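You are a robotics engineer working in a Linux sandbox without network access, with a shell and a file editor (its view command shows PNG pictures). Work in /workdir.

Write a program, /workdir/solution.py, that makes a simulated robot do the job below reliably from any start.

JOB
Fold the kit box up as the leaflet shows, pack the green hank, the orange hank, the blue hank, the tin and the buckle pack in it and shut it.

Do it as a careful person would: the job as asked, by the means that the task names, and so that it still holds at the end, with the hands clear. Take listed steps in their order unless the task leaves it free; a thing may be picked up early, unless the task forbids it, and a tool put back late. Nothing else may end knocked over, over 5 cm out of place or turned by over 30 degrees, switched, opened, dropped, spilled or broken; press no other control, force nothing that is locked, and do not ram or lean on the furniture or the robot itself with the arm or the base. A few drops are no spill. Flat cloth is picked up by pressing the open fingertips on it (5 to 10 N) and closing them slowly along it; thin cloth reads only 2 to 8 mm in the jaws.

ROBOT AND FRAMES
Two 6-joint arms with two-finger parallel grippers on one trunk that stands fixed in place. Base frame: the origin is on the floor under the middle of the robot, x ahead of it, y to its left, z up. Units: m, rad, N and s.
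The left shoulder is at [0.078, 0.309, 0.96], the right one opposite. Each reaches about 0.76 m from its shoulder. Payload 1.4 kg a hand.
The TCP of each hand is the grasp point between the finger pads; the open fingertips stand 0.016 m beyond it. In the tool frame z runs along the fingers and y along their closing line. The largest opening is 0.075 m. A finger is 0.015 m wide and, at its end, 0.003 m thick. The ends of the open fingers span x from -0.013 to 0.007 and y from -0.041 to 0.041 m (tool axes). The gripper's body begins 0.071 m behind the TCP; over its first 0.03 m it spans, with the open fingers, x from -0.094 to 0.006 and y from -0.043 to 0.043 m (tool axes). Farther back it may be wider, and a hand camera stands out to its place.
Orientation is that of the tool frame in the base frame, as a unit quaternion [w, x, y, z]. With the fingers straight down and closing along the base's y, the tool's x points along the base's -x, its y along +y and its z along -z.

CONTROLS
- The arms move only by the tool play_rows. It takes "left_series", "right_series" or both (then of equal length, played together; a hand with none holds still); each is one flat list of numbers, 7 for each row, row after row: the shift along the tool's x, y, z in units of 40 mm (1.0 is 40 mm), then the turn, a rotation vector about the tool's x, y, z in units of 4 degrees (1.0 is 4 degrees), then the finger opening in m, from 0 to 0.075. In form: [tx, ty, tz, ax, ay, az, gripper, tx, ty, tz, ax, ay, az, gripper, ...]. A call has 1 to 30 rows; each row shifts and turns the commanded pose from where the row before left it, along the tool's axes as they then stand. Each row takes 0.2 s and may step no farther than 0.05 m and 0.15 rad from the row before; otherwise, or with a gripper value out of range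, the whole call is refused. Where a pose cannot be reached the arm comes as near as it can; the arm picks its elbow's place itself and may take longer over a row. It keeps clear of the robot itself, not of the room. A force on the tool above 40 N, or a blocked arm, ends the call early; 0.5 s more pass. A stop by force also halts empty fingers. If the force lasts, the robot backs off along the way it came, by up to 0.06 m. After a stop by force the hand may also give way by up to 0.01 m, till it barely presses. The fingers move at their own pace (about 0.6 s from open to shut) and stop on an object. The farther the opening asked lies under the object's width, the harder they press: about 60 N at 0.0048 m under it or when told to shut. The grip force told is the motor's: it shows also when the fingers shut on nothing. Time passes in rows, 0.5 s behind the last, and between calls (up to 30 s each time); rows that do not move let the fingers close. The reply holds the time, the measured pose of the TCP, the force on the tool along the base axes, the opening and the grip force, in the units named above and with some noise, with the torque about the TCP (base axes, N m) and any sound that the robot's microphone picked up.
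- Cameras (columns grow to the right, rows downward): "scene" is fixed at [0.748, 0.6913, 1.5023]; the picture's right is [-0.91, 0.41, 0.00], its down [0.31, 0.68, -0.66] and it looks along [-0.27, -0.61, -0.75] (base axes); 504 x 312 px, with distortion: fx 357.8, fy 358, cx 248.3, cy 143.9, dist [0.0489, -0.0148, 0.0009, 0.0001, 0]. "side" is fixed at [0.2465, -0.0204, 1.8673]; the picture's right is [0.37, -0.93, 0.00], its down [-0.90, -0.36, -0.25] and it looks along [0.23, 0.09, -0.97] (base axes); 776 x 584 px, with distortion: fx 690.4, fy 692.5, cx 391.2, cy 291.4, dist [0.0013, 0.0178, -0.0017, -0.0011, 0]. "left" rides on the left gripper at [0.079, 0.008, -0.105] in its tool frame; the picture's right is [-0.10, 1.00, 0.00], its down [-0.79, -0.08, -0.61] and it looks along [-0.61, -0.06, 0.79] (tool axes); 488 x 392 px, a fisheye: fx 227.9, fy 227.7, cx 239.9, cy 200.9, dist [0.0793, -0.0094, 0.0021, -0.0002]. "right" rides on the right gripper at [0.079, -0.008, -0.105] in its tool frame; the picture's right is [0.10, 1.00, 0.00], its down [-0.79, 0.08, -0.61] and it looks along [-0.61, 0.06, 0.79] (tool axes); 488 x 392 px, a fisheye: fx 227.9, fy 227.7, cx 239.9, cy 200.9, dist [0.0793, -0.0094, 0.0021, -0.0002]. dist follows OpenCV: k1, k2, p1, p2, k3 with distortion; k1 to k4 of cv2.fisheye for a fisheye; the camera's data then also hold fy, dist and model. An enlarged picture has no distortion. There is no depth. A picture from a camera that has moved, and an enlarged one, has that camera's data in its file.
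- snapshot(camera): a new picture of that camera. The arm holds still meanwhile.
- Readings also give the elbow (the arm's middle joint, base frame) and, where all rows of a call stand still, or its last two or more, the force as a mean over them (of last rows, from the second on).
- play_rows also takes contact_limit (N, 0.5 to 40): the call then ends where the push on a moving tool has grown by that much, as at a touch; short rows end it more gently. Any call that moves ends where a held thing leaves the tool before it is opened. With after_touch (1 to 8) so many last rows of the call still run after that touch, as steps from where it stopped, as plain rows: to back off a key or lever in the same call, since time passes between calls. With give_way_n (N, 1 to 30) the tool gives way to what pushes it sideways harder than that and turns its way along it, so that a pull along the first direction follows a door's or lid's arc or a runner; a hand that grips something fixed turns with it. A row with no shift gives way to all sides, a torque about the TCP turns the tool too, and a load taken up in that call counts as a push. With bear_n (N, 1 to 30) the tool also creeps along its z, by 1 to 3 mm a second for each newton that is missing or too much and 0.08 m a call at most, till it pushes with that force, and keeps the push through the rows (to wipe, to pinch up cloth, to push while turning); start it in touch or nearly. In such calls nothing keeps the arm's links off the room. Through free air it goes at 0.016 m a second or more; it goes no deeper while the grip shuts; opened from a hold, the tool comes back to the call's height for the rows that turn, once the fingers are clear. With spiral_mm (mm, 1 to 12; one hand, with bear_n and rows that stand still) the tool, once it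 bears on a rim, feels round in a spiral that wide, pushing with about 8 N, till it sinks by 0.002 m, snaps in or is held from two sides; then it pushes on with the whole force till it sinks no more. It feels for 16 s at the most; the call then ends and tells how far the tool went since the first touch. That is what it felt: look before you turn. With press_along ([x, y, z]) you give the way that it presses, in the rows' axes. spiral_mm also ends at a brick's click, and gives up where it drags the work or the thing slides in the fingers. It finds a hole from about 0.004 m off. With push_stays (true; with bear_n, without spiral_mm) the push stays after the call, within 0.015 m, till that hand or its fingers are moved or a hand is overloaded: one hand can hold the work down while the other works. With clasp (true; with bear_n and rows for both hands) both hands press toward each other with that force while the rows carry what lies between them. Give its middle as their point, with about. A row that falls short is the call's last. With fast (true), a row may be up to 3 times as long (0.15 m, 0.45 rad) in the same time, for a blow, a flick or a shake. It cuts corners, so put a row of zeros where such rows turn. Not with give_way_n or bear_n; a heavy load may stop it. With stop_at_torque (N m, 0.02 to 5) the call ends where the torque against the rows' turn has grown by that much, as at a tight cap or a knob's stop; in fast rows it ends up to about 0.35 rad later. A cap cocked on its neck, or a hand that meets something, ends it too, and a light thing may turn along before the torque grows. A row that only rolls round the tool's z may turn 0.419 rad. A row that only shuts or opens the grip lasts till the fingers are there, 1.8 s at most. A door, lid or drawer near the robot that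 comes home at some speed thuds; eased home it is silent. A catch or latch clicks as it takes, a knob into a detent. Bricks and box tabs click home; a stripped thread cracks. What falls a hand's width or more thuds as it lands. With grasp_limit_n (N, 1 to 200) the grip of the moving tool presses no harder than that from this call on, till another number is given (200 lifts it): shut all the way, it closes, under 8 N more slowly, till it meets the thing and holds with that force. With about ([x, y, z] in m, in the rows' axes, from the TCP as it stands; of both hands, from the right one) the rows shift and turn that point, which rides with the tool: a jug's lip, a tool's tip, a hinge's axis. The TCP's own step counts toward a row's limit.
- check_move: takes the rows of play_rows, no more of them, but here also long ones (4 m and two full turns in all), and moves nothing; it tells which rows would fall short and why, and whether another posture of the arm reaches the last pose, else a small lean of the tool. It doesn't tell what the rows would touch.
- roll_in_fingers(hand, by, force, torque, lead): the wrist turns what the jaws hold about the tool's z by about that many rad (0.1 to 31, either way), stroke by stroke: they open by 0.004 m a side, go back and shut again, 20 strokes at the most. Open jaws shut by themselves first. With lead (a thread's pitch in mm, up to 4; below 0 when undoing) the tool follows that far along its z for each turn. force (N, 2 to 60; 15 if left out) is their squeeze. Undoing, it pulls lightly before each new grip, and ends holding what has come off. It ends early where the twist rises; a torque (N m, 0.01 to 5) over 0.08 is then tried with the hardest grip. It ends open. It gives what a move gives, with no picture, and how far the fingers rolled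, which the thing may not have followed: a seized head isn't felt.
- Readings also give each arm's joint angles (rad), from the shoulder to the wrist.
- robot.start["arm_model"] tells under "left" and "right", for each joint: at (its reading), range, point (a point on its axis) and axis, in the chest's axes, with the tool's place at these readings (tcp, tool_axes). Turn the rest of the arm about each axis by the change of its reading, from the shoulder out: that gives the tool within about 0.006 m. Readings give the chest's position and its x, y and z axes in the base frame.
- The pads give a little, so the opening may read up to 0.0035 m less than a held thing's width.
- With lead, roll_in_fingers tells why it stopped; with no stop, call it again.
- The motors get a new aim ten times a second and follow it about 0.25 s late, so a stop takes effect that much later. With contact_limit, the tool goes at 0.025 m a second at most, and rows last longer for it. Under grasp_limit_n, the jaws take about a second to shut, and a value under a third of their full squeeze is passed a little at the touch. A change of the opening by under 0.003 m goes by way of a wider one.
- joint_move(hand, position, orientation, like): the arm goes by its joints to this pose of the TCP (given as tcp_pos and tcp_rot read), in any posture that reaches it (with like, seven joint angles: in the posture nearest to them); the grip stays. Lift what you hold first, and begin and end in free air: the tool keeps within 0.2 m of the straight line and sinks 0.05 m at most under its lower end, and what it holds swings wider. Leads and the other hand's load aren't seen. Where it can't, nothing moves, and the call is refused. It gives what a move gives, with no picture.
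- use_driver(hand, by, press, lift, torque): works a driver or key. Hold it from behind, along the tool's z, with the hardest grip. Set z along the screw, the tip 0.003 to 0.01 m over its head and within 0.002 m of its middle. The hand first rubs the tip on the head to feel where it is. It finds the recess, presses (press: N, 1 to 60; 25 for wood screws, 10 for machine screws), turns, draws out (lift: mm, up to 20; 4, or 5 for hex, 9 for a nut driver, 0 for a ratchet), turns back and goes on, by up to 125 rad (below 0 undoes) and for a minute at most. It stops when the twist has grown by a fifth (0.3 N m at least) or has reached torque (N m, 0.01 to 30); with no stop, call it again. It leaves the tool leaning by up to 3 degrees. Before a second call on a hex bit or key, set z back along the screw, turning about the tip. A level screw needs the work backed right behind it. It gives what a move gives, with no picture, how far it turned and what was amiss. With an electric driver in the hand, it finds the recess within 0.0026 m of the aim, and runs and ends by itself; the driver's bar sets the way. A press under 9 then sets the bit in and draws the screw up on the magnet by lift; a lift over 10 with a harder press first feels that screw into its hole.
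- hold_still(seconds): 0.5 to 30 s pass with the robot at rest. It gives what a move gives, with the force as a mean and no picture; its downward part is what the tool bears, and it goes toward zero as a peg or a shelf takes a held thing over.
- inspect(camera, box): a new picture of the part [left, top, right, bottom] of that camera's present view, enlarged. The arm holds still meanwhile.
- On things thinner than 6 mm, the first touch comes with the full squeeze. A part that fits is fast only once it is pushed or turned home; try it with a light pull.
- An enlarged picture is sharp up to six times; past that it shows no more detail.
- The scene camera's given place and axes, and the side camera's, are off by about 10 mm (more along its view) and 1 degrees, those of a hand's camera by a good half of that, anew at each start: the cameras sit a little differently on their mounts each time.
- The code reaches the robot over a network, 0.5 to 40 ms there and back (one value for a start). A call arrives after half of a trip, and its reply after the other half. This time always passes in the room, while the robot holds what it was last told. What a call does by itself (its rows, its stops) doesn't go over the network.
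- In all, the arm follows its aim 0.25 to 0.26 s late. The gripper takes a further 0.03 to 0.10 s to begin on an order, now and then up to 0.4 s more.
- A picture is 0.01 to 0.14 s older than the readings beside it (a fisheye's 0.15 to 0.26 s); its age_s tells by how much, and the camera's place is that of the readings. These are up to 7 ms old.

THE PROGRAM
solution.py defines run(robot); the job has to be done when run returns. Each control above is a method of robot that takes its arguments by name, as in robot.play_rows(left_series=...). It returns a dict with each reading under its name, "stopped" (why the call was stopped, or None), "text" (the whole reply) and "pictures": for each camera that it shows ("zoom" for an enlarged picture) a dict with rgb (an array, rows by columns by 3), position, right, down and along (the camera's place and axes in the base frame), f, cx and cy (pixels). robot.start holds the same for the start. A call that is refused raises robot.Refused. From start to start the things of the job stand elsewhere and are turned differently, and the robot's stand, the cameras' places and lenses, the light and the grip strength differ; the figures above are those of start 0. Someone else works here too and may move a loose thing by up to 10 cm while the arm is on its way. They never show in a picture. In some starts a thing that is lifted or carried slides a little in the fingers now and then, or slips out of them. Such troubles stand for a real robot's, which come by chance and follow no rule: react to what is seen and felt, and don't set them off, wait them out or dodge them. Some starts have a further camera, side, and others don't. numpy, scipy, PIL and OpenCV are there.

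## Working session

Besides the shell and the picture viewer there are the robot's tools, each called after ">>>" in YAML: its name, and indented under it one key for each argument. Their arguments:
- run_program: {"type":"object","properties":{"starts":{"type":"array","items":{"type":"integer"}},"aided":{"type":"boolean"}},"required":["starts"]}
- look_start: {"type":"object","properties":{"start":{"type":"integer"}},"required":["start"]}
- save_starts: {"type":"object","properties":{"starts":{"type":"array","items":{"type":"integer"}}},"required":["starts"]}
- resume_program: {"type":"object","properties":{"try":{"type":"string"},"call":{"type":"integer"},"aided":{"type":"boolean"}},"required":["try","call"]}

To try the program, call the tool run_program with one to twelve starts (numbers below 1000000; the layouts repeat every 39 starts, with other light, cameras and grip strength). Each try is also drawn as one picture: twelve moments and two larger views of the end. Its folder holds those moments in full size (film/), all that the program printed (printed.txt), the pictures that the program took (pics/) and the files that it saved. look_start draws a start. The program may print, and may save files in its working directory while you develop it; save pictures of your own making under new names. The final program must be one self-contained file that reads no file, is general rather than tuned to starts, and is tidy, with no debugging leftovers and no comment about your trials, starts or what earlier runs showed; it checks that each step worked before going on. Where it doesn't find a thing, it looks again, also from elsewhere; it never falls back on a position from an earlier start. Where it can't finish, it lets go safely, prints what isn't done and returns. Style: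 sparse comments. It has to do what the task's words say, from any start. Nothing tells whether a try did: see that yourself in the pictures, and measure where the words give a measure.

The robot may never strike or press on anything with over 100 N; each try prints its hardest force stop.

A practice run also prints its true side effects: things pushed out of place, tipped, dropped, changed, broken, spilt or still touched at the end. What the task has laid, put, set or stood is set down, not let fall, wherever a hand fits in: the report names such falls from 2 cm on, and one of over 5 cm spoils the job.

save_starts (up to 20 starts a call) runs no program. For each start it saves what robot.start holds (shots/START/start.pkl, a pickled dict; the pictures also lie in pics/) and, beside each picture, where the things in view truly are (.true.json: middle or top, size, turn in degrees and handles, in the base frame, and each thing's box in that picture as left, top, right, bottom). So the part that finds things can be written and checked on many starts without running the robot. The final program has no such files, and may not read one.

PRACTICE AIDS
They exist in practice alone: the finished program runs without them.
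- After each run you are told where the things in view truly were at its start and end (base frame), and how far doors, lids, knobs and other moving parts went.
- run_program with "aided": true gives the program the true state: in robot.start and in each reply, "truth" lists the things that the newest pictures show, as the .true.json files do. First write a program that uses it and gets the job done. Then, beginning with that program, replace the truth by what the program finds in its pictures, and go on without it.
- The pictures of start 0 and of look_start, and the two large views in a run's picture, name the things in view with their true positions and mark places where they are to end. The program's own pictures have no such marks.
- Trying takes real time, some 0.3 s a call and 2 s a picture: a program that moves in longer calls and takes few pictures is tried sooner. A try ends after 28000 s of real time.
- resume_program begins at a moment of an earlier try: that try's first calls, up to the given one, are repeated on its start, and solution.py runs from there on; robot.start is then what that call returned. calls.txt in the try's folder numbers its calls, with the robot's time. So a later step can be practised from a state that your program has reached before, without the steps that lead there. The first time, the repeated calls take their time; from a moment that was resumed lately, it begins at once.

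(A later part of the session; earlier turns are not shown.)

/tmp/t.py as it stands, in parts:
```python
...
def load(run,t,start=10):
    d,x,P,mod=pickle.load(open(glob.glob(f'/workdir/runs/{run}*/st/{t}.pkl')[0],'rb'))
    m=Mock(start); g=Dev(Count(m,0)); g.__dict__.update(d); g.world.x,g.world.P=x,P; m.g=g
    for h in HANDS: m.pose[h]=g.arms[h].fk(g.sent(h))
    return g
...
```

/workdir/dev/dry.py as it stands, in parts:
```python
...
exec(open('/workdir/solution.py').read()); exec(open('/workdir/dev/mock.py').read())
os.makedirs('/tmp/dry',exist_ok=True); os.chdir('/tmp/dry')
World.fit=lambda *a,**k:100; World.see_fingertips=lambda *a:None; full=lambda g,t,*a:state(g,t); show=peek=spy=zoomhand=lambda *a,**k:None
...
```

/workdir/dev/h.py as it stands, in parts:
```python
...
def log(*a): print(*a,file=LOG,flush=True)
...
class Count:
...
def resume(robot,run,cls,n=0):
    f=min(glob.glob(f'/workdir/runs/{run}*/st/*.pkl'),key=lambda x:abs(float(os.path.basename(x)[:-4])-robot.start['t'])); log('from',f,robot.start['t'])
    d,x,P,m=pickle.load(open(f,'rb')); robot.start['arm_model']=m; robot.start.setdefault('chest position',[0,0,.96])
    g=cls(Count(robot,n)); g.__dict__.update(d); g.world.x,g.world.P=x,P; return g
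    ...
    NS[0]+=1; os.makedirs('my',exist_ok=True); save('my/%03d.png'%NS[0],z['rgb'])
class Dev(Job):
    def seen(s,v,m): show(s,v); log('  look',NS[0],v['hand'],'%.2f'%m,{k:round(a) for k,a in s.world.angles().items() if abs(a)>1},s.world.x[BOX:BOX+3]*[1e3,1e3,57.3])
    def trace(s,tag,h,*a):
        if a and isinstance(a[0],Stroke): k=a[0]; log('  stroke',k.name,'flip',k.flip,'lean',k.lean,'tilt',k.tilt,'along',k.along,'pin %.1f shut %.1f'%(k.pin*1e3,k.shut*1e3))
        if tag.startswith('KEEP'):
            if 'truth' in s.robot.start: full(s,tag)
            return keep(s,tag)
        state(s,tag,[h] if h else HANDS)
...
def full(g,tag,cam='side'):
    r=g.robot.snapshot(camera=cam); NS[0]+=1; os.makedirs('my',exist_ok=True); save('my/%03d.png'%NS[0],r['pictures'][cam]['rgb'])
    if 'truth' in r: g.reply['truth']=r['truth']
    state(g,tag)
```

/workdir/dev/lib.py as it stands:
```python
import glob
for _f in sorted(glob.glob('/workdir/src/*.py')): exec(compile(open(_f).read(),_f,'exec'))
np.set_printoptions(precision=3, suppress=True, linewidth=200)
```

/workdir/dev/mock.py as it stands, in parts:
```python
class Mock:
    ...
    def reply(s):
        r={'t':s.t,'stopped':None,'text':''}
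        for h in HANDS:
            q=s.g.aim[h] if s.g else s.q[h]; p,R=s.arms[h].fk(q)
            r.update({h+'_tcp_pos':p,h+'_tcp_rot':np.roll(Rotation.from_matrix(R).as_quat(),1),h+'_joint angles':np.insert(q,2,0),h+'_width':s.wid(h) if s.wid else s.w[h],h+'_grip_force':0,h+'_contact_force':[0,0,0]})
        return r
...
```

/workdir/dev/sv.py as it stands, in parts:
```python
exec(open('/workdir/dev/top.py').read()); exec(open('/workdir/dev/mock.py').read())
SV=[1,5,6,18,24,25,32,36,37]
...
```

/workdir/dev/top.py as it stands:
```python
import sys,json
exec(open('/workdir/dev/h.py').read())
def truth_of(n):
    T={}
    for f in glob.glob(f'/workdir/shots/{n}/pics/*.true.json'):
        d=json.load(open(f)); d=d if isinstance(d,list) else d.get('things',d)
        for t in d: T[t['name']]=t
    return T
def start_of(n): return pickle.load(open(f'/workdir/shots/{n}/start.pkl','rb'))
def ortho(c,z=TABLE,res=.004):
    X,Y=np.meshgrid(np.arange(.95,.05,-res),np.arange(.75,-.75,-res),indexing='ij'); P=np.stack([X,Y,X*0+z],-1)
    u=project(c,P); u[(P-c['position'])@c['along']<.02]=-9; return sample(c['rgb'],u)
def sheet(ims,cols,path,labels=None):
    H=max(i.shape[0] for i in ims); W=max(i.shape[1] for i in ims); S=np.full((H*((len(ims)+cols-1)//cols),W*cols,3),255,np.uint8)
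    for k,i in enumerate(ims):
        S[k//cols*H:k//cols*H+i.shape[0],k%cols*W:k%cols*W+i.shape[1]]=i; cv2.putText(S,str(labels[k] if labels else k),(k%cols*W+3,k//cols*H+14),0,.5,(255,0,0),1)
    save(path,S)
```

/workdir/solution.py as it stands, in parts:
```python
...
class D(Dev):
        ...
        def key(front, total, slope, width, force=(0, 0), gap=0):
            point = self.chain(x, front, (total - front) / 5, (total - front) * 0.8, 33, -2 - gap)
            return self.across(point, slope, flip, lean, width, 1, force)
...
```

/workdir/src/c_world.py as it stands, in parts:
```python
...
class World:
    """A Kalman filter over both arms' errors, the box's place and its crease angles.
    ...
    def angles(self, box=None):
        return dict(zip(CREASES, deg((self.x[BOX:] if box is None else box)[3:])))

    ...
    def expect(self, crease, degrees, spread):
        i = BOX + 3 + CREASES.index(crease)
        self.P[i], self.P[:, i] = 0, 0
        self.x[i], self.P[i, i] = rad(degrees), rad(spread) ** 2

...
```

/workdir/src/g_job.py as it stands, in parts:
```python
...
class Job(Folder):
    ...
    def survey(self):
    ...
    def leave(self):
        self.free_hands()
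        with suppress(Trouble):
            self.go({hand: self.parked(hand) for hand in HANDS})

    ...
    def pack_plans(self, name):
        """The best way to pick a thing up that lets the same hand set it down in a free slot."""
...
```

```bash
cd /workdir; cat > dev/fake.py <<'EOF'
# dry run of the whole job on a layout, with perfect perception
import sys,os
exec(open('/workdir/dev/top.py').read()); exec(open('/workdir/dev/mock.py').read())
os.makedirs('/tmp/dry',exist_ok=True); os.chdir('/tmp/dry')
World.fit=lambda *a,**k:1; World.see_fingertips=lambda *a:None; World.clash=lambda *a:0; World.gauge=lambda w,v,n,A:(w.angles()[n],99); show=lambda *a,**k:None; keep=lambda *a:None
SC=pickle.load(open('/workdir/dev/scenes.pkl','rb')) if os.path.exists('/workdir/dev/scenes.pkl') else {}
class Fake(Dev):
    shut_at=.0085
    def seen(s,*a): pass
    def record(s,*a): pass
    def opening(s,h): return max(s.reply[h+'_width'],s.shut_at)
    def trace(s,tag,h,*a):
        if a and isinstance(a[0],Stroke): k=a[0]; log('  stroke',h,k.name,'flip',k.flip,'lean',k.lean,'tilt',k.tilt,'along',k.along)
        if tag.startswith('KEEP'): log(tag,'%.0f'%s.reply['t'])
        if tag=='press': s.clicked=True
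    def wall_angle(s,*a): return super().wall_angle(*a)+7
    def locate_box(s,*a):
        if s.home is None: b=s.T['kit box']; s.world.put([*b['centre'][:2],rad(b['yaw'])],0,0)
        return True
    def fetch(s,name):
        s.shut_at=THINGS[name][1]; super().fetch(name)
    def set_down(s,hand,name,key):
        super().set_down(hand,name,key); s.T[name]={'centre':key.p+key.R[:,2]*TIP,'yaw':deg(np.arctan2(key.R[1,1],key.R[0,1]))+90}
def fake(n,jitter=0):
    global find_table,find_leaflet,find_thing
    m=Mock(n); g=Fake(Count(m,0)); m.g=g; g.T=T=truth_of(n)
    find_table=lambda *a:SC[n][0]; find_leaflet=lambda *a:Place(*SC[n][1])
    find_thing=lambda c,k,*a:Place(1,np.array(T[k]['centre'][:2]),T[k]['yaw'])
    return g
EOF
cat > dev/d1.py <<'EOF'
import sys
exec(open('/workdir/dev/fake.py').read())
for n in map(int,sys.argv[1:]):
    LOG=open('/tmp/dry/%d.log'%n,'w')
    t=time.time(); g=fake(n); res='ok'
    try:
        for f in (g.survey,g.bend_inner_wall,g.raise_sides,g.fold_ears,g.close_front,g.fold_lid,g.pack,g.shut,g.leave): f()
    except Trouble as e: res='FAILED '+str(e)
    LOG.close(); L=open('/tmp/dry/%d.log'%n).read()
    print(n,res,'home',(g.home*[1e3,1e3,57.3]).round(),'t %.0f'%g.reply['t'],'cpu %.0f'%(time.time()-t),sorted(set(l[8:] for l in L.split('\n') if l.startswith('TROUBLE'))),flush=True)
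EOF
python3 dev/d1.py 24 2>&1 | tail; grep -v "^gauge\|^spot\|stroke" /tmp/dry/24.log | cut -c1-130 | tail -42
```

```text
24 ok home [410. -40.   3.] t 479 cpu 21 []
left front ear right (1, 0, 0)
KEEP left front ear 147
right front ear right (-1, 0, -10)
right front ear right (1, 0, 0)
KEEP right front ear 171
left back ear left (1, 0, 0)
left back ear left (-1, 0, 0)
KEEP left back ear 201
right back ear left (1, 35, 0)
right back ear left (1, 0, -20)
KEEP right back ear 227
lift right (0, 1, 0, 52)
KEEP lifted 242
roll right (-55, 1, 0, 55) 1.18
decide [1]
KEEP tray 258
overfold left wing 172 left 0.76 0
KEEP left wing 286
overfold right wing 172 left 1.57 1
KEEP right wing 314
overfold flap 100 left 0.06 0
KEEP flap 342
raise left (-1, 1, -25)
KEEP raised 357
pack tin right 0.17 (90, 1, 0, 0, 0, 0) 0.2 ((62, -30), 90)
in box [ 62. -30.] 0 True
KEEP tin 377
pack buckle pack left 2.03 (0, 1, -15, 0, -15, 0) 1.25 ((63, 28), 270)
in box [63. 28.] 0 True
KEEP buckle pack 395
pack green hank right 0.82 (0, 1, 15, 0, 0, 0) 1.01 ((-24, 0), 90)
in box [-24.   0.] 0 True
KEEP green hank 413
pack orange hank right 0.25 (0, 1, 0, 0, 0, 0) 0.12 ((-66, 0), 90)
in box [-66.   0.] 0 True
KEEP orange hank 429
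pack blue hank left 0.77 (0, -1, 15, 0, 0, 0) 0.4 ((18, 0), 90)
in box [18. -0.] 0 True
KEEP blue hank 448
KEEP packed 448
lid right 0.16 0 0.43 0
decide [1, 1, 1]
```

```bash
cd /workdir; tail -1 runs/083_start24/calls.txt; python3 - <<'EOF'
s=open('dev/h.py').read()
s=s.replace("class Dev(Job):\n","""class Dev(Job):
    def go(s,goals,*a):
        super().go(goals,*a); s.record(goals)
    def record(s,goals):
        with open('arrivals.txt','a') as f:
            for h in goals: print(s.reply['t'],HANDS.index(h),*np.r_[s.aim[h],s.lead[h],s.q[h]].round(4),file=f)
""")
s+='''
def attempt(g,*steps):
    import traceback
    try:
        for n in steps: getattr(g,n)()
        log('ALL DONE')
    except Trouble as e: log('GAVE UP',e)
    except Exception: log(traceback.format_exc())
    g.leave(); full(g,'end','scene')
STEPS=('survey','bend_inner_wall','raise_sides','fold_ears','close_front','fold_lid','pack','shut')
'''
open('dev/h.py','w').write(s)
EOF
cat > solution.py <<'EOF'
exec(open('/workdir/dev/h.py').read())
def run(robot):
    g=resume(robot,'083_start24',Dev,203); g.chosen=[]
    attempt(g,*STEPS[5:])
EOF
cp -r src /tmp/src_bk1; (nice python3 dev/d1.py $(seq 0 38) > /tmp/d1.out 2>&1 &)
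```

```text
203 364.8 s snapshot
```

>>> resume_program:
  try: "083_start24"
  call: 203
  aided: true

```text
start 24: the program ran to its end; ended at 730 s after 213 calls; force stops 1, the hardest at 40 N; side effects: none; picture: runs/084_start24/film.png
truly, at the start (base frame, m): kit box middle [0.303, -0.057, 0.741], turned -21.0 degrees; green hank middle [0.255, -0.397, 0.75], turned -1.0 degrees; kit box inside top [0.304, -0.055, 0.743], turned -21.0 degrees; orange hank middle [0.346, -0.339, 0.75], turned 85.0 degrees; blue hank middle [0.271, 0.329, 0.75], turned -105.0 degrees; tin middle [0.428, -0.459, 0.749], turned -76.0 degrees; buckle pack middle [0.53, 0.323, 0.749], turned 40.0 degrees; kit box left back ear middle [0.223, 0.09, 0.741], turned to 0.0 degrees (shut 90.0, open 0.0); kit box back wall middle [0.343, 0.044, 0.741], turned to -0.0 degrees (shut 90.0, open 0.0); kit box left side middle [0.184, -0.01, 0.741], turned to 0.0 degrees (shut 90.0, open 0.0); kit box inner wall middle [0.242, -0.213, 0.741], turned to -0.0 degrees (shut 90.0, open 0.0); kit box wall top middle [0.253, -0.185, 0.741], turned to -0.0 degrees (shut 90.0, open 0.0); kit box right front ear middle [0.383, -0.204, 0.741], turned to -0.0 degrees (shut 90.0, open 0.0); kit box front wall middle [0.264, -0.157, 0.741], turned to -0.0 degrees (shut 90.0, open 0.0); kit box left lid wing middle [0.272, 0.186, 0.741], turned to 0.0 degrees (shut 90.0, open 0.0); kit box lid middle [0.381, 0.14, 0.741], turned to 0.0 degrees (shut 90.0, open 0.0)
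truly, at the end (base frame, m): kit box middle [0.392, -0.046, 0.741], turned 2.0 degrees; green hank middle [0.359, -0.047, 0.753], turned 97.0 degrees; kit box inside top [0.392, -0.045, 0.743], turned 2.0 degrees; orange hank middle [0.325, -0.051, 0.753], turned 92.0 degrees; blue hank middle [0.404, -0.038, 0.753], turned 94.0 degrees; tin middle [0.452, -0.072, 0.752], turned 75.0 degrees; buckle pack middle [0.451, -0.009, 0.752], turned -88.0 degrees; kit box wall top middle [0.395, -0.125, 0.795], turned to 87.2 degrees (shut 90.0, open 0.0); kit box left front ear middle [0.323, -0.127, 0.768], turned to 89.6 degrees (shut 90.0, open 0.0); kit box front wall middle [0.395, -0.128, 0.768], turned to 89.5 degrees (shut 90.0, open 0.0); kit box inner wall middle [0.395, -0.121, 0.769], turned to 92.0 degrees (shut 90.0, open 0.0); cord end fuser plug middle [0.23, 0.553, 0.83], turned 180.0 degrees; kit box lid flap middle [0.395, -0.117, 0.766], turned to 85.2 degrees (shut 90.0, open 0.0); kit box lid middle [0.392, -0.039, 0.791], turned to 94.6 degrees (shut 90.0, open 0.0); kit box left side middle [0.291, -0.05, 0.768], turned to 89.7 degrees (shut 90.0, open 0.0); kit box left lid wing middle [0.295, -0.045, 0.771], turned to 90.8 degrees (shut 90.0, open 0.0)
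truly, parts that move: kit box left back ear turns from 90 (shut) to 0 (open) degrees: 0 at the start, 0 to 97.7 on the way, 90 at the end; kit box back wall turns from 90 (shut) to 0 (open) degrees: -0 at the start, -0.3 to 90.7 on the way, 87.8 at the end; kit box left side turns from 90 (shut) to 0 (open) degrees: 0 at the start, 0 to 91.5 on the way, 89.7 at the end; kit box inner wall turns from 90 (shut) to 0 (open) degrees: -0 at the start, -0 to 99 on the way, 92 at the end; kit box wall top turns from 90 (shut) to 0 (open) degrees: -0 at the start, -0 to 88.3 on the way, 87.2 at the end; kit box right front ear turns from 90 (shut) to 0 (open) degrees: -0 at the start, -0 to 89.6 on the way, 89.6 at the end; kit box front wall turns from 90 (shut) to 0 (open) degrees: -0 at the start, -0 to 90.5 on the way, 89.5 at the end; kit box left lid wing turns from 90 (shut) to 0 (open) degrees: 0 at the start, 0 to 172 on the way, 90.8 at the end
```

```bash
cd /workdir; python3 dev/cl.py 084 | cut -c1-210; cat /tmp/d1.out
```

```text
/workdir/runs/084_start24
from /workdir/runs/083_start24/st/364.4.pkl 364.8
 look 1 left 0.82 {F=89 T=89 I=89 Ls=90 Lfe=89 Lbe=96 Rs=89 Rfe=89 Rbe=102} [411 -57 360]
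 stroke left wing flip -1 lean 0 tilt 34 along 0 pin 23.0 shut 17.3
371 gripped L tip -110 229 0 miss 2 -2 1 F -4 -0 22 w 65.8 g 10 {Lbe=98 Ls=89 Rbe=98 T=88} @403,-0.052,2,0
 look 2 left 0.75 {Lw=8} [409 -58 360]
377 after L tip -107 227 84 miss -0 1 -1 F -0 1 -2 w 74.8 g 0 {Lw=6} @403,-0.052,2,0
 stroke left wing flip -1 lean -20 tilt 34 along 1 pin 23.2 shut 17.4
382 gripped L tip -110 248 1 miss 2 1 1 F -4 1 25 w 64.9 g 13 {} @402,-0.052,2,0
 look 4 left 0.91 {Lw=21} [411 -57 360]
389 after L tip -116 248 83 miss 2 -0 -0 F 1 -2 -0 w 75.1 g 0 {Lw=21} @403,-0.053,1,0
overfold left wing 172 left 0.95 0
406 over 172 L tip -68 226 6 miss 3 1 4 F -4 -0 9 w 0.0 g 0 R tip 13 159 -0 miss 4 1 3 F 1 0 20 w 0.0 g 11 {Lw=172 Rs=89} @404,-0.053,0,0
 look 7 left 0.93 {Lw=96} [414 -58 359]
409 after L tip -126 223 82 miss -0 2 -1 F -1 1 -2 w 0.0 g 0 {Lw=101} @404,-0.053,0,0
409 KEEP left wing L tip -126 223 82 miss -0 2 -1 F -1 1 -2 w 0.0 g 0 R tip 10 159 -0 miss 4 1 3 F 2 2 20 w 0.0 g 11 {} @404,-0.053,0,0
 look 9 left 0.97 {Lw=109} [414 -58 359]
 stroke right wing flip -1 lean -20 tilt 34 along 1 pin 23.0 shut 17.3
416 gripped L tip 110 250 -0 miss -2 -1 2 F 2 -0 21 w 63.1 g 10 {} @406,-0.054,0,0
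 look 10 left 0.83 {Lw=107 Rw=34} [415 -58 359]
422 after L tip 110 250 81 miss -2 0 1 F 0 1 -3 w 74.8 g 0 {} @406,-0.054,0,0
 look 11 right 0.88 {Lw=102} [415 -59 359]
 look 12 left 1.00 {Rw=2} [416 -58 359]
overfold right wing 172 left 1.88 1
440 over 180 L tip 12 257 2 miss 37 -8 10 F 1 3 14 w 0.0 g 35 R tip -31 155 -1 miss 9 4 4 F -1 0 20 w 0.0 g 12 {} @409,-0.053,2,0
443 after L tip 128 243 94 miss 1 -1 3 F -0 -1 -2 w 0.0 g 34 {} @409,-0.053,2,0
slide right 0.19020019381572048 ('left side', 0, -1, 0) [ 0.4  -0.06  6.283]
 look 14 right 0.95 {Lbe=98} [418 -57 361]
454 slid R tip -120 -3 32 miss 0 1 1 F 4 3 -1 w 2.3 g 54 {I=91 F=90} @392,-0.056,1,0
 look 15 right 0.95 {T=101} [401 -59 360]
456 placed R tip -103 -1 88 miss -0 1 -0 F 0 -0 -3 w 40.2 g 0 {} @392,-0.056,1,0
 stroke right wing flip 1 lean 0 tilt 34 along -1 pin 23.0 shut 17.2
462 gripped L tip 109 201 -1 miss -1 4 3 F 3 1 22 w 66.2 g 13 {} @394,-0.056,1,0
 look 17 left 0.80 {Rw=13} [403 -59 360]
469 after L tip 107 205 81 miss -0 -1 2 F -0 -1 -3 w 75.1 g 0 {Rw=12} @395,-0.056,1,0
 look 18 left 0.91 {Rw=11} [403 -59 360]
 stroke right wing flip 1 lean 0 tilt 48 along 0 pin 23.8 shut 17.8
474 gripped L tip 106 222 1 miss 1 5 3 F 3 -1 22 w 68.7 g 13 {} @395,-0.056,1,0
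 look 19 left 0.89 {Lbe=96 Rw=22} [403 -60 360]
480 after L tip 107 225 75 miss 2 3 7 F -3 0 -2 w 74.7 g 0 {Rw=22} @396,-0.056,0,0
 look 20 right 0.85 {Lbe=100} [404 -60 360]
overfold right wing 176 left 2.58 1
499 over 169 L tip 63 246 8 miss 1 3 -0 F 2 -0 13 w 0.1 g 0 R tip -30 157 1 miss 9 2 2 F -1 -1 21 w 0.0 g 11 {Rw=172} @396,-0.056,0,0
 look 22 left 1.06 {Rw=106} [404 -60 359]
502 after L tip 122 237 83 miss -1 5 0 F -0 1 -1 w 0.1 g 0 {Rw=101} @396,-0.056,0,0
502 KEEP right wing L tip 122 237 83 miss -1 5 0 F -0 1 -1 w 0.1 g 0 R tip -30 157 1 miss 9 2 2 F -2 -0 22 w 0.0 g 11 {} @396,-0.056,0,0
 look 24 left 0.94 {Rw=103} [404 -63 359]
 stroke flap flip 1 lean 0 tilt 34 along 0 pin 22.6 shut 17.0
508 gripped L tip 0 301 -0 miss -0 -2 2 F 1 2 26 w 65.9 g 14 {} @397,-0.055,0,0
 look 25 left 0.98 {flap=14} [406 -58 359]
515 after L tip -1 294 84 miss -1 3 -1 F -1 -0 -2 w 75.1 g 0 {flap=15} @397,-0.054,0,0
 stroke flap flip 1 lean -20 tilt 48 along 0 pin 23.5 shut 17.6
520 gripped L tip -6 297 -0 miss 6 1 4 F -2 4 27 w 68.3 g 10 {} @397,-0.054,0,0
 look 27 left 0.96 {flap=27} [407 -58 359]
526 after L tip -1 299 82 miss -1 1 0 F -1 -0 -2 w 75.0 g 0 {flap=27} @397,-0.054,0,0
overfold flap 100 left 0.06 0
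541 over 108 L tip -1 278 30 miss 1 9 0 F -1 5 -2 w 0.0 g 0 R tip -8 158 -2 miss 7 2 5 F -1 0 20 w 0.0 g 10 {flap=114} @397,-0.054,0,0
 look 30 left 0.97 {flap=66} [407 -58 359]
544 after L tip 0 337 58 miss -0 1 2 F -1 -1 -2 w 0.0 g 0 {flap=65} @397,-0.054,0,0
544 KEEP flap L tip 0 337 58 miss -0 1 2 F -1 -1 -2 w 0.0 g 0 R tip -8 157 -2 miss 7 2 5 F -1 -1 18 w 0.0 g 11 {} @397,-0.054,0,0
raise left (-1, 1, -25)
560 up L tip -99 144 140 miss 5 -27 5 F -4 7 -7 w 2.1 g 53 R tip -1 -22 4 miss 3 2 -1 F 1 -0 21 w 0.0 g 10 {Lw=91 Lfe=90 lid=-9} @396,-0.054,1,4
 look 34 left 0.91 {B=18 lid=-2 Rw=101} [404 -58 360]
563 KEEP raised L tip -91 205 147 miss -0 -2 0 F -2 -1 -2 w 40.1 g 0 R tip -1 -24 1 miss 3 2 2 F 0 0 20 w 0.0 g 10 {} @396,-0.054,1,0
pack tin right 1.09 (120, -1, 28, 0, 0, 0) 0.22 ((62, -30), 270)
spot tin 0.64 [ 0.427 -0.466] 0
573 grip R tip 24 -408 3 miss 0 -0 -1 F -1 2 2 w 40.1 g 19 {lid=-1 B=18} @396,-0.054,1,0
579 carried R tip 59 -30 92 miss 3 -1 2 F -4 -3 -0 w 40.1 g 19 {} @396,-0.054,1,0
584 down R tip 58 -33 5 miss 4 3 -1 F -1 -0 7 w 40.1 g 19 {} @396,-0.054,1,0
 look 37 right 0.79 {T=99 I=91} [408 -61 360]
spot tin 0.94 [ 0.466 -0.089] 0
in box [ 57.804 -28.403] 90 True
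586 KEEP tin L tip -69 381 214 miss -2 -0 0 F -1 0 -1 w 40.1 g 0 R tip 58 -29 113 miss -0 1 1 F -0 -0 -2 w 52.1 g 0 {} @399,-0.054,1,0
TROUBLE no way to reach the buckle pack
TROUBLE no way to reach the buckle pack
pack green hank right 0.78 (0, 1, 15, 0, 0, 0) 0.42 ((-24, 0), 90)
spot green hank 1.05 [ 0.257 -0.402] 0
596 grip R tip -156 -341 2 miss 3 1 0 F -1 2 2 w 27.7 g 20 {} @399,-0.054,1,0
602 carried R tip -26 1 94 miss 2 -2 0 F -5 -5 -0 w 27.7 g 20 {} @399,-0.054,1,0
606 down R tip -26 1 9 miss 2 -1 -5 F -3 -4 8 w 27.6 g 20 {Ls=92 Lbe=96} @398,-0.054,1,0
spot green hank 0.99 [ 0.378 -0.059] 90
in box [-23.996  0.452] 1 True
609 KEEP green hank L tip -59 381 215 miss -3 -1 -1 F 1 0 -1 w 40.1 g 0 R tip -20 -2 112 miss 0 1 2 F 1 -1 -3 w 38.5 g 0 {} @394,-0.053,2,0
pack orange hank right 0.22 (0, 1, 0, 0, 0, 0) 0.11 ((-66, 0), 90)
spot orange hank 1.0 [ 0.349 -0.344] 84
618 grip R tip -62 -283 -0 miss 3 -0 2 F -4 0 4 w 27.6 g 21 {} @394,-0.053,2,0
622 carried R tip -71 1 93 miss 4 -2 1 F 0 -0 2 w 27.6 g 21 {} @394,-0.053,2,0
627 down R tip -69 -2 2 miss 3 2 2 F -1 -0 5 w 27.6 g 21 {} @393,-0.053,2,0
spot orange hank 0.99 [ 0.33 -0.063] 93
in box [-68.068 -2.599] 2 True
630 KEEP orange hank L tip -53 381 216 miss -3 -1 -2 F 1 1 -0 w 40.1 g 0 R tip -61 1 114 miss -0 -0 0 F -1 1 -1 w 39.4 g 0 {Ls=89} @39,-0.053,2,0
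pack blue hank left 1.2 (0, 1, -15, 0, 0, 0) 0.4 ((18, 0), 270)
spot blue hank 0.96 [0.287 0.33 ] 72
WHY ['', 'stopped in row 4 (left hand): the force on the tool passed its limit at 40 N ']
TROUBLE stopped in row 4 (left hand): the force on the tool passed its limit at 40 N 
 look 45 right 1.00 {F=91 T=95 Ls=88 Lbe=106 Lw=91} [397 -59 361]
spot blue hank 0.92 [0.285 0.326] 75
pack blue hank left 1.38 (0, 1, -15, 0, 0, 0) 0.33 ((18, 0), 270)
spot blue hank 0.93 [0.287 0.332] 75
661 grip L tip -103 393 1 miss 1 1 1 F -0 -0 5 w 27.6 g 21 {} @39,-0.053,2,0
 look 47 left 0.90 {T=93 I=93} [397 -59 361]
668 carried L tip 16 0 93 miss 3 -0 1 F -6 5 -1 w 27.6 g 21 {} @39,-0.053,2,0
671 down L tip 15 1 3 miss 3 -1 1 F 1 -0 6 w 27.6 g 21 {Rfe=90} @39,-0.053,2,0
 look 48 left 0.97 {T=90 I=96} [400 -57 362]
spot blue hank 1.0 [ 0.414 -0.051] 90
in box [14.152 5.633] 1 True
674 KEEP blue hank L tip 13 -1 110 miss 2 -1 4 F 0 -0 -2 w 38.5 g 0 R tip -71 -262 214 miss -1 0 1 F 2 0 0 w 75.1 g 0 {} @391,-0.053,2,0
pack buckle pack left 2.33 (0, 1, -15, 0, -15, 0) 0.34 ((63, 28), 270)
spot buckle pack 0.93 [0.543 0.316] 39
682 grip L tip 156 368 2 miss -3 0 0 F -8 -1 2 w 35.9 g 19 {} @391,-0.053,2,0
 look 50 left 0.99 {I=98} [399 -58 361]
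688 carried L tip 61 29 94 miss 2 -0 0 F -6 5 -0 w 35.6 g 18 {} @391,-0.053,2,0
691 down L tip 60 30 4 miss 3 -2 -0 F 2 -1 5 w 35.5 g 18 {} @391,-0.053,2,0
 look 51 left 0.97 {T=88 Lbe=108} [400 -56 361]
spot buckle pack 0.99 [ 0.458 -0.026] 93
in box [58.653 28.703] 2 True
694 KEEP buckle pack L tip 61 28 107 miss 1 -1 7 F 4 -3 1 w 46.7 g 0 R tip -71 -263 214 miss -1 1 1 F 2 -1 -0 w 75.1 g 0 {} @393,-0.052,2,0
694 KEEP packed L tip 61 28 107 miss 1 -1 7 F 4 -3 1 w 46.7 g 0 R tip -71 -263 214 miss -1 1 1 F 2 -1 -0 w 75.1 g 0 {} @393,-0.052,2,0
lid right 0.15 0 0.46 0
701 hold L tip -1 293 87 miss -0 -0 1 F 2 1 2 w 0.3 g 16 R tip -1 -76 53 miss 1 -2 4 F -2 -4 20 w 0.0 g 10 {} @393,-0.052,2,0
706 pushed L tip 1 20 111 miss -1 6 -4 F 2 0 4 w 0.3 g 15 R tip -1 -76 53 miss 1 -2 4 F -1 -5 18 w 0.0 g 10 {lid=46 B=91} @393,-0.052,2,0
710 lower 153 L tip 2 18 87 miss -2 6 -5 F 0 2 5 w 0.3 g 16 R tip 0 -133 109 miss -0 -2 1 F -0 0 -3 w 0.0 g 10 {lid=62} @393,-0.052,2,0
713 in L tip 2 20 85 miss -2 3 -3 F -0 1 5 w 0.3 g 16 R tip -1 -62 94 miss 1 2 5 F -1 -4 2 w 0.0 g 10 {flap=101 lid=68 B=87} @393,-0.052,2,0
715 tucked 176 L tip 2 20 59 miss -2 -1 8 F 1 1 4 w 0.3 g 16 R tip 1 -55 69 miss -1 -7 -1 F 0 -1 2 w 0.0 g 10 {lid=89 flap=90 Rbe=89} @392,-0.046,2,0
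720 pressed 183 L tip 2 20 51 miss -2 -3 4 F -1 1 13 w 0.3 g 16 R tip 2 -129 87 miss -2 -1 3 F 1 -1 -1 w 0.0 g 10 {lid=94 flap=85 Lbe=90} @392,-0.046,2,0
decide [np.float64(0.75), np.float64(0.37), np.float64(0.4)]
 look 56 right 0.81 {T=84 I=103 B=86 lid=91 flap=89 Lw=89 Rw=89} [400 -53 361]
726 done L tip -61 374 215 miss 2 0 -0 F 4 -0 2 w 0.3 g 16 R tip 10 -93 148 miss 1 -1 6 F -5 -2 -2 w 0.0 g 10 {} @392,-0.046,2,0
ALL DONE
730 end L tip -62 374 215 miss 2 0 -0 F 3 1 2 w 0.3 g 16 R tip -69 -266 215 miss -1 -0 -1 F 3 0 2 w 0.0 g 10 {} @392,-0.046,2,0
0 ok home [410. -40.   0.] t 474 cpu 19 []
1 ok home [415. -20.   3.] t 472 cpu 19 []
2 ok home [420. -40.   0.] t 477 cpu 21 []
3 ok home [410. -60.   0.] t 469 cpu 22 []
4 FAILED could not pack the tin home [415.   0.   3.] t 456 cpu 31 ['close the front wall the right hand cannot reach its aim', 'no way to reach the buckle pack', 'no way to reach the tin']
5 ok home [410. -20.   0.] t 466 cpu 22 []
6 ok home [390.  40. 171.] t 483 cpu 27 ['raise the right wing no way to reach the right wing']
7 ok home [420. -40.   3.] t 477 cpu 23 []
8 ok home [405. -40.   6.] t 466 cpu 22 []
9 FAILED could not pack the buckle pack home [410. -40.   0.] t 424 cpu 26 ['no way to reach the buckle pack']
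10 FAILED could not pack the buckle pack home [410. -40.   0.] t 414 cpu 25 ['no way to reach the buckle pack']
11 ok home [415.   0.   0.] t 476 cpu 21 []
12 ok home [405. -40.   6.] t 469 cpu 24 []
13 ok home [ 400.   60. -183.] t 485 cpu 25 []
14 ok home [410. -20.   0.] t 466 cpu 20 []
15 ok home [410. -60.  -3.] t 471 cpu 22 []
16 ok home [410. -40.   0.] t 466 cpu 22 []
17 ok home [410. -80.   3.] t 471 cpu 22 []
18 ok home [410. -80.   3.] t 467 cpu 24 []
19 ok home [415. -40.  -6.] t 468 cpu 21 []
20 FAILED could not close the front wall home [425.  20.  -3.] t 516 cpu 39 ['close the front wall the right hand cannot reach its aim']
21 FAILED could not pack the tin home [415. -40.   0.] t 416 cpu 21 ['no way to reach the tin']
22 ok home [410. -80.   3.] t 467 cpu 21 []
23 FAILED could not pack the blue hank home [415. -60.  -3.] t 423 cpu 28 ['no way to reach the blue hank']
```

```bash
cd /workdir; tail -n +25 /tmp/d1.out; grep -n "WHY" -B3 runs/084_start24/log.txt | cut -c1-200 | head; grep -n "^6[34]" /dev/null; awk '$2>630 && $2<645' runs/084_start24/calls.txt
```

```text
24 ok home [410. -40.   3.] t 479 cpu 25 []
25 ok home [405. -40.   3.] t 466 cpu 25 []
26 ok home [400. -20.  -6.] t 463 cpu 25 []
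27 ok home [410. -20.   0.] t 463 cpu 20 []
28 ok home [410. -60.   0.] t 467 cpu 25 []
29 ok home [415.   0.   0.] t 473 cpu 24 []
30 ok home [415. -60.  -3.] t 471 cpu 24 []
31 ok home [405. -40.   0.] t 470 cpu 24 []
32 FAILED could not close the front wall home [ 455.   40. -177.] t 535 cpu 38 ['close the front wall the left hand cannot reach its aim', 'raise the left side no way to reach the left side', 'raise the right side no way to reach the right side']
33 FAILED could not pack the tin home [410. -40.   0.] t 428 cpu 24 ['no way to reach the tin']
34 ok home [400. -60.   0.] t 462 cpu 22 []
35 ok home [405.  20.   0.] t 463 cpu 22 []
36 ok home [415.  80. 186.] t 471 cpu 22 []
37 ok home [390.   0.   3.] t 479 cpu 26 ['raise the left side no way to reach the left side']
38 FAILED could not pack the buckle pack home [410. -40.   0.] t 418 cpu 25 ['no way to reach the buckle pack']
113-keep KEEP orange hank t 629.5 call 347
114-pack blue hank left 1.2 (0, 1, -15, 0, 0, 0) 0.4 ((18, 0), 270)
115-spot blue hank 0.96 [0.287 0.33 ] 72
116:WHY ['stops so far: 2, the hardest at 40 N', 'stopped in row 4 (left hand): the force on the tool passed its limit at 40 N (the readings are from after the stop); the commanded pose is now the mea
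348 632.6 s play_rows
349 632.6 s snapshot
350 634.0 s play_rows
351 634.8 s play_rows
352 635.5 s play_rows
353 636.7 s play_rows
354 639.5 s play_rows
355 640.2 s joint_move
356 642.4 s play_rows
357 642.4 s snapshot
358 642.5 s snapshot
359 644.2 s play_rows
360 644.3 s snapshot
361 644.3 s snapshot
```

View /workdir/runs/084_start24/film.png

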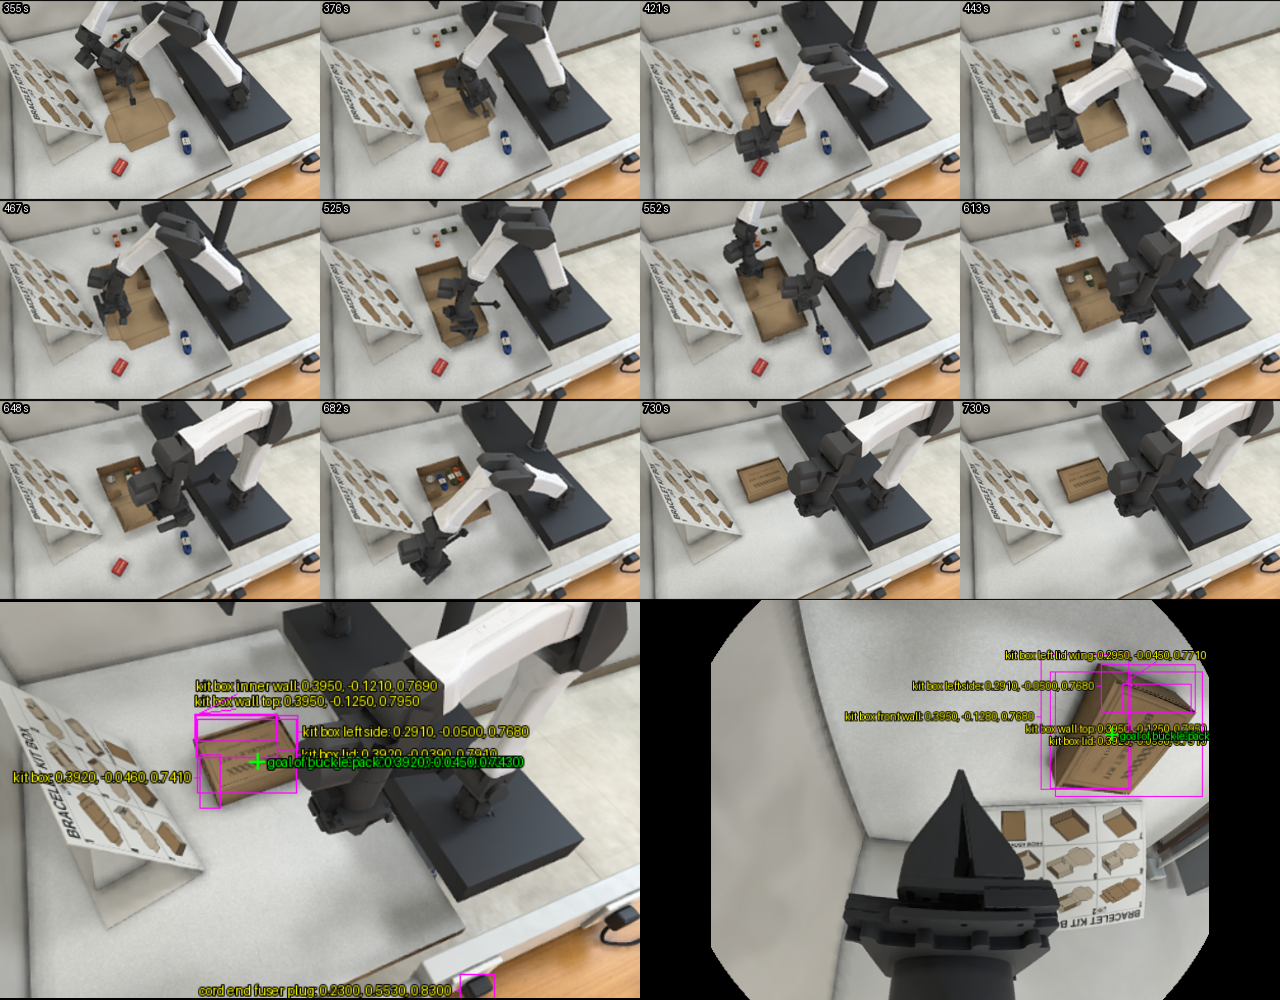

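```bash
cd /workdir; cat > /tmp/p1.py <<'EOF'
exec(open('/workdir/dev/fake.py').read())
LOG=open('/tmp/dry/p.log','w')
def ready(n):
    g=fake(n); g.survey(); g.world.put(g.home,0,0)
    for k in (*FRONT,*SIDES,*EARS): g.world.expect(k,89 if 'back' not in k else 97,1)
    for k,a in (('left wing',98),('right wing',98),('flap',55),('back wall',19)): g.world.expect(k,a,1)
    return g
if __name__=='__main__':
  for n in map(int,sys.argv[1:]):
    g=ready(n); out=[]
    for name in SLOTS:
        t=time.time()
        try: a,b=g.pack_plans(name); r='%s %.1f+%.1f'%(a.hand[0],a.cost,b.cost); bad=a.cost+b.cost>4.5
        except OutOfReach: r='NONE'; bad=True
        if bad: out.append('%s %s %.0f: %s (%.1fs)'%(name[:5],g.things[name].xy,g.things[name].yaw,r,time.time()-t))
    if out: print(n,'leaflet',np.round(SC[n][1][1],2),SC[n][1][2],'table',g.table.ravel()[[0,1,3]],*out,sep=' | ')
EOF
python3 /tmp/p1.py $(seq 0 38)
```

```text
4 | leaflet | [ 0.73 -0.01] | 18 | table | [ 0.295 -0.42   0.582] | tin [ 0.521 -0.387] -58: NONE (0.3s) | buckl [0.694 0.391] 149: NONE (0.2s)
5 | leaflet | [0.77 0.04] | -8 | table | [ 0.298 -0.426  0.579] | orang [ 0.683 -0.222] -101: r 7.1+0.1 (0.6s)
11 | leaflet | [ 0.68 -0.07] | 10 | table | [ 0.241 -0.483  0.522] | buckl [0.628 0.419] 51: l 2.5+2.1 (0.3s)
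17 | leaflet | [ 0.62 -0.12] | 2 | table | [ 0.169 -0.537  0.468] | buckl [0.261 0.403] 30: l 5.4+2.1 (0.3s)
19 | leaflet | [0.7 0. ] | 0 | table | [ 0.268 -0.535  0.465] | buckl [0.301 0.311] -38: l 3.5+2.1 (0.4s)
21 | leaflet | [0.74 0.01] | -20 | table | [ 0.247 -0.486  0.507] | tin [ 0.431 -0.454] -134: NONE (0.4s)
22 | leaflet | [0.68 0.03] | 14 | table | [ 0.247 -0.501  0.504] | buckl [0.535 0.252] 128: l 2.5+2.1 (0.4s)
26 | leaflet | [0.62 0.  ] | 0 | table | [ 0.187 -0.453  0.543] | blue  [0.198 0.424] 52: l 3.5+1.8 (1.0s)
28 | leaflet | [ 0.68 -0.08] | 4 | table | [ 0.295 -0.579  0.426] | buckl [0.541 0.252] -48: l 3.7+2.1 (0.3s)
33 | leaflet | [0.7  0.07] | -10 | table | [ 0.289 -0.483  0.513] | tin [ 0.689 -0.279] -105: NONE (0.3s) | blue  [0.676 0.377] 72: l 4.9+0.2 (0.7s)
38 | leaflet | [ 0.67 -0.02] | 8 | table | [ 0.235 -0.495  0.498] | buckl [0.689 0.313] 32: NONE (0.2s) | orang [ 0.684 -0.328] 61: r 5.4+0.1 (0.7s)
```

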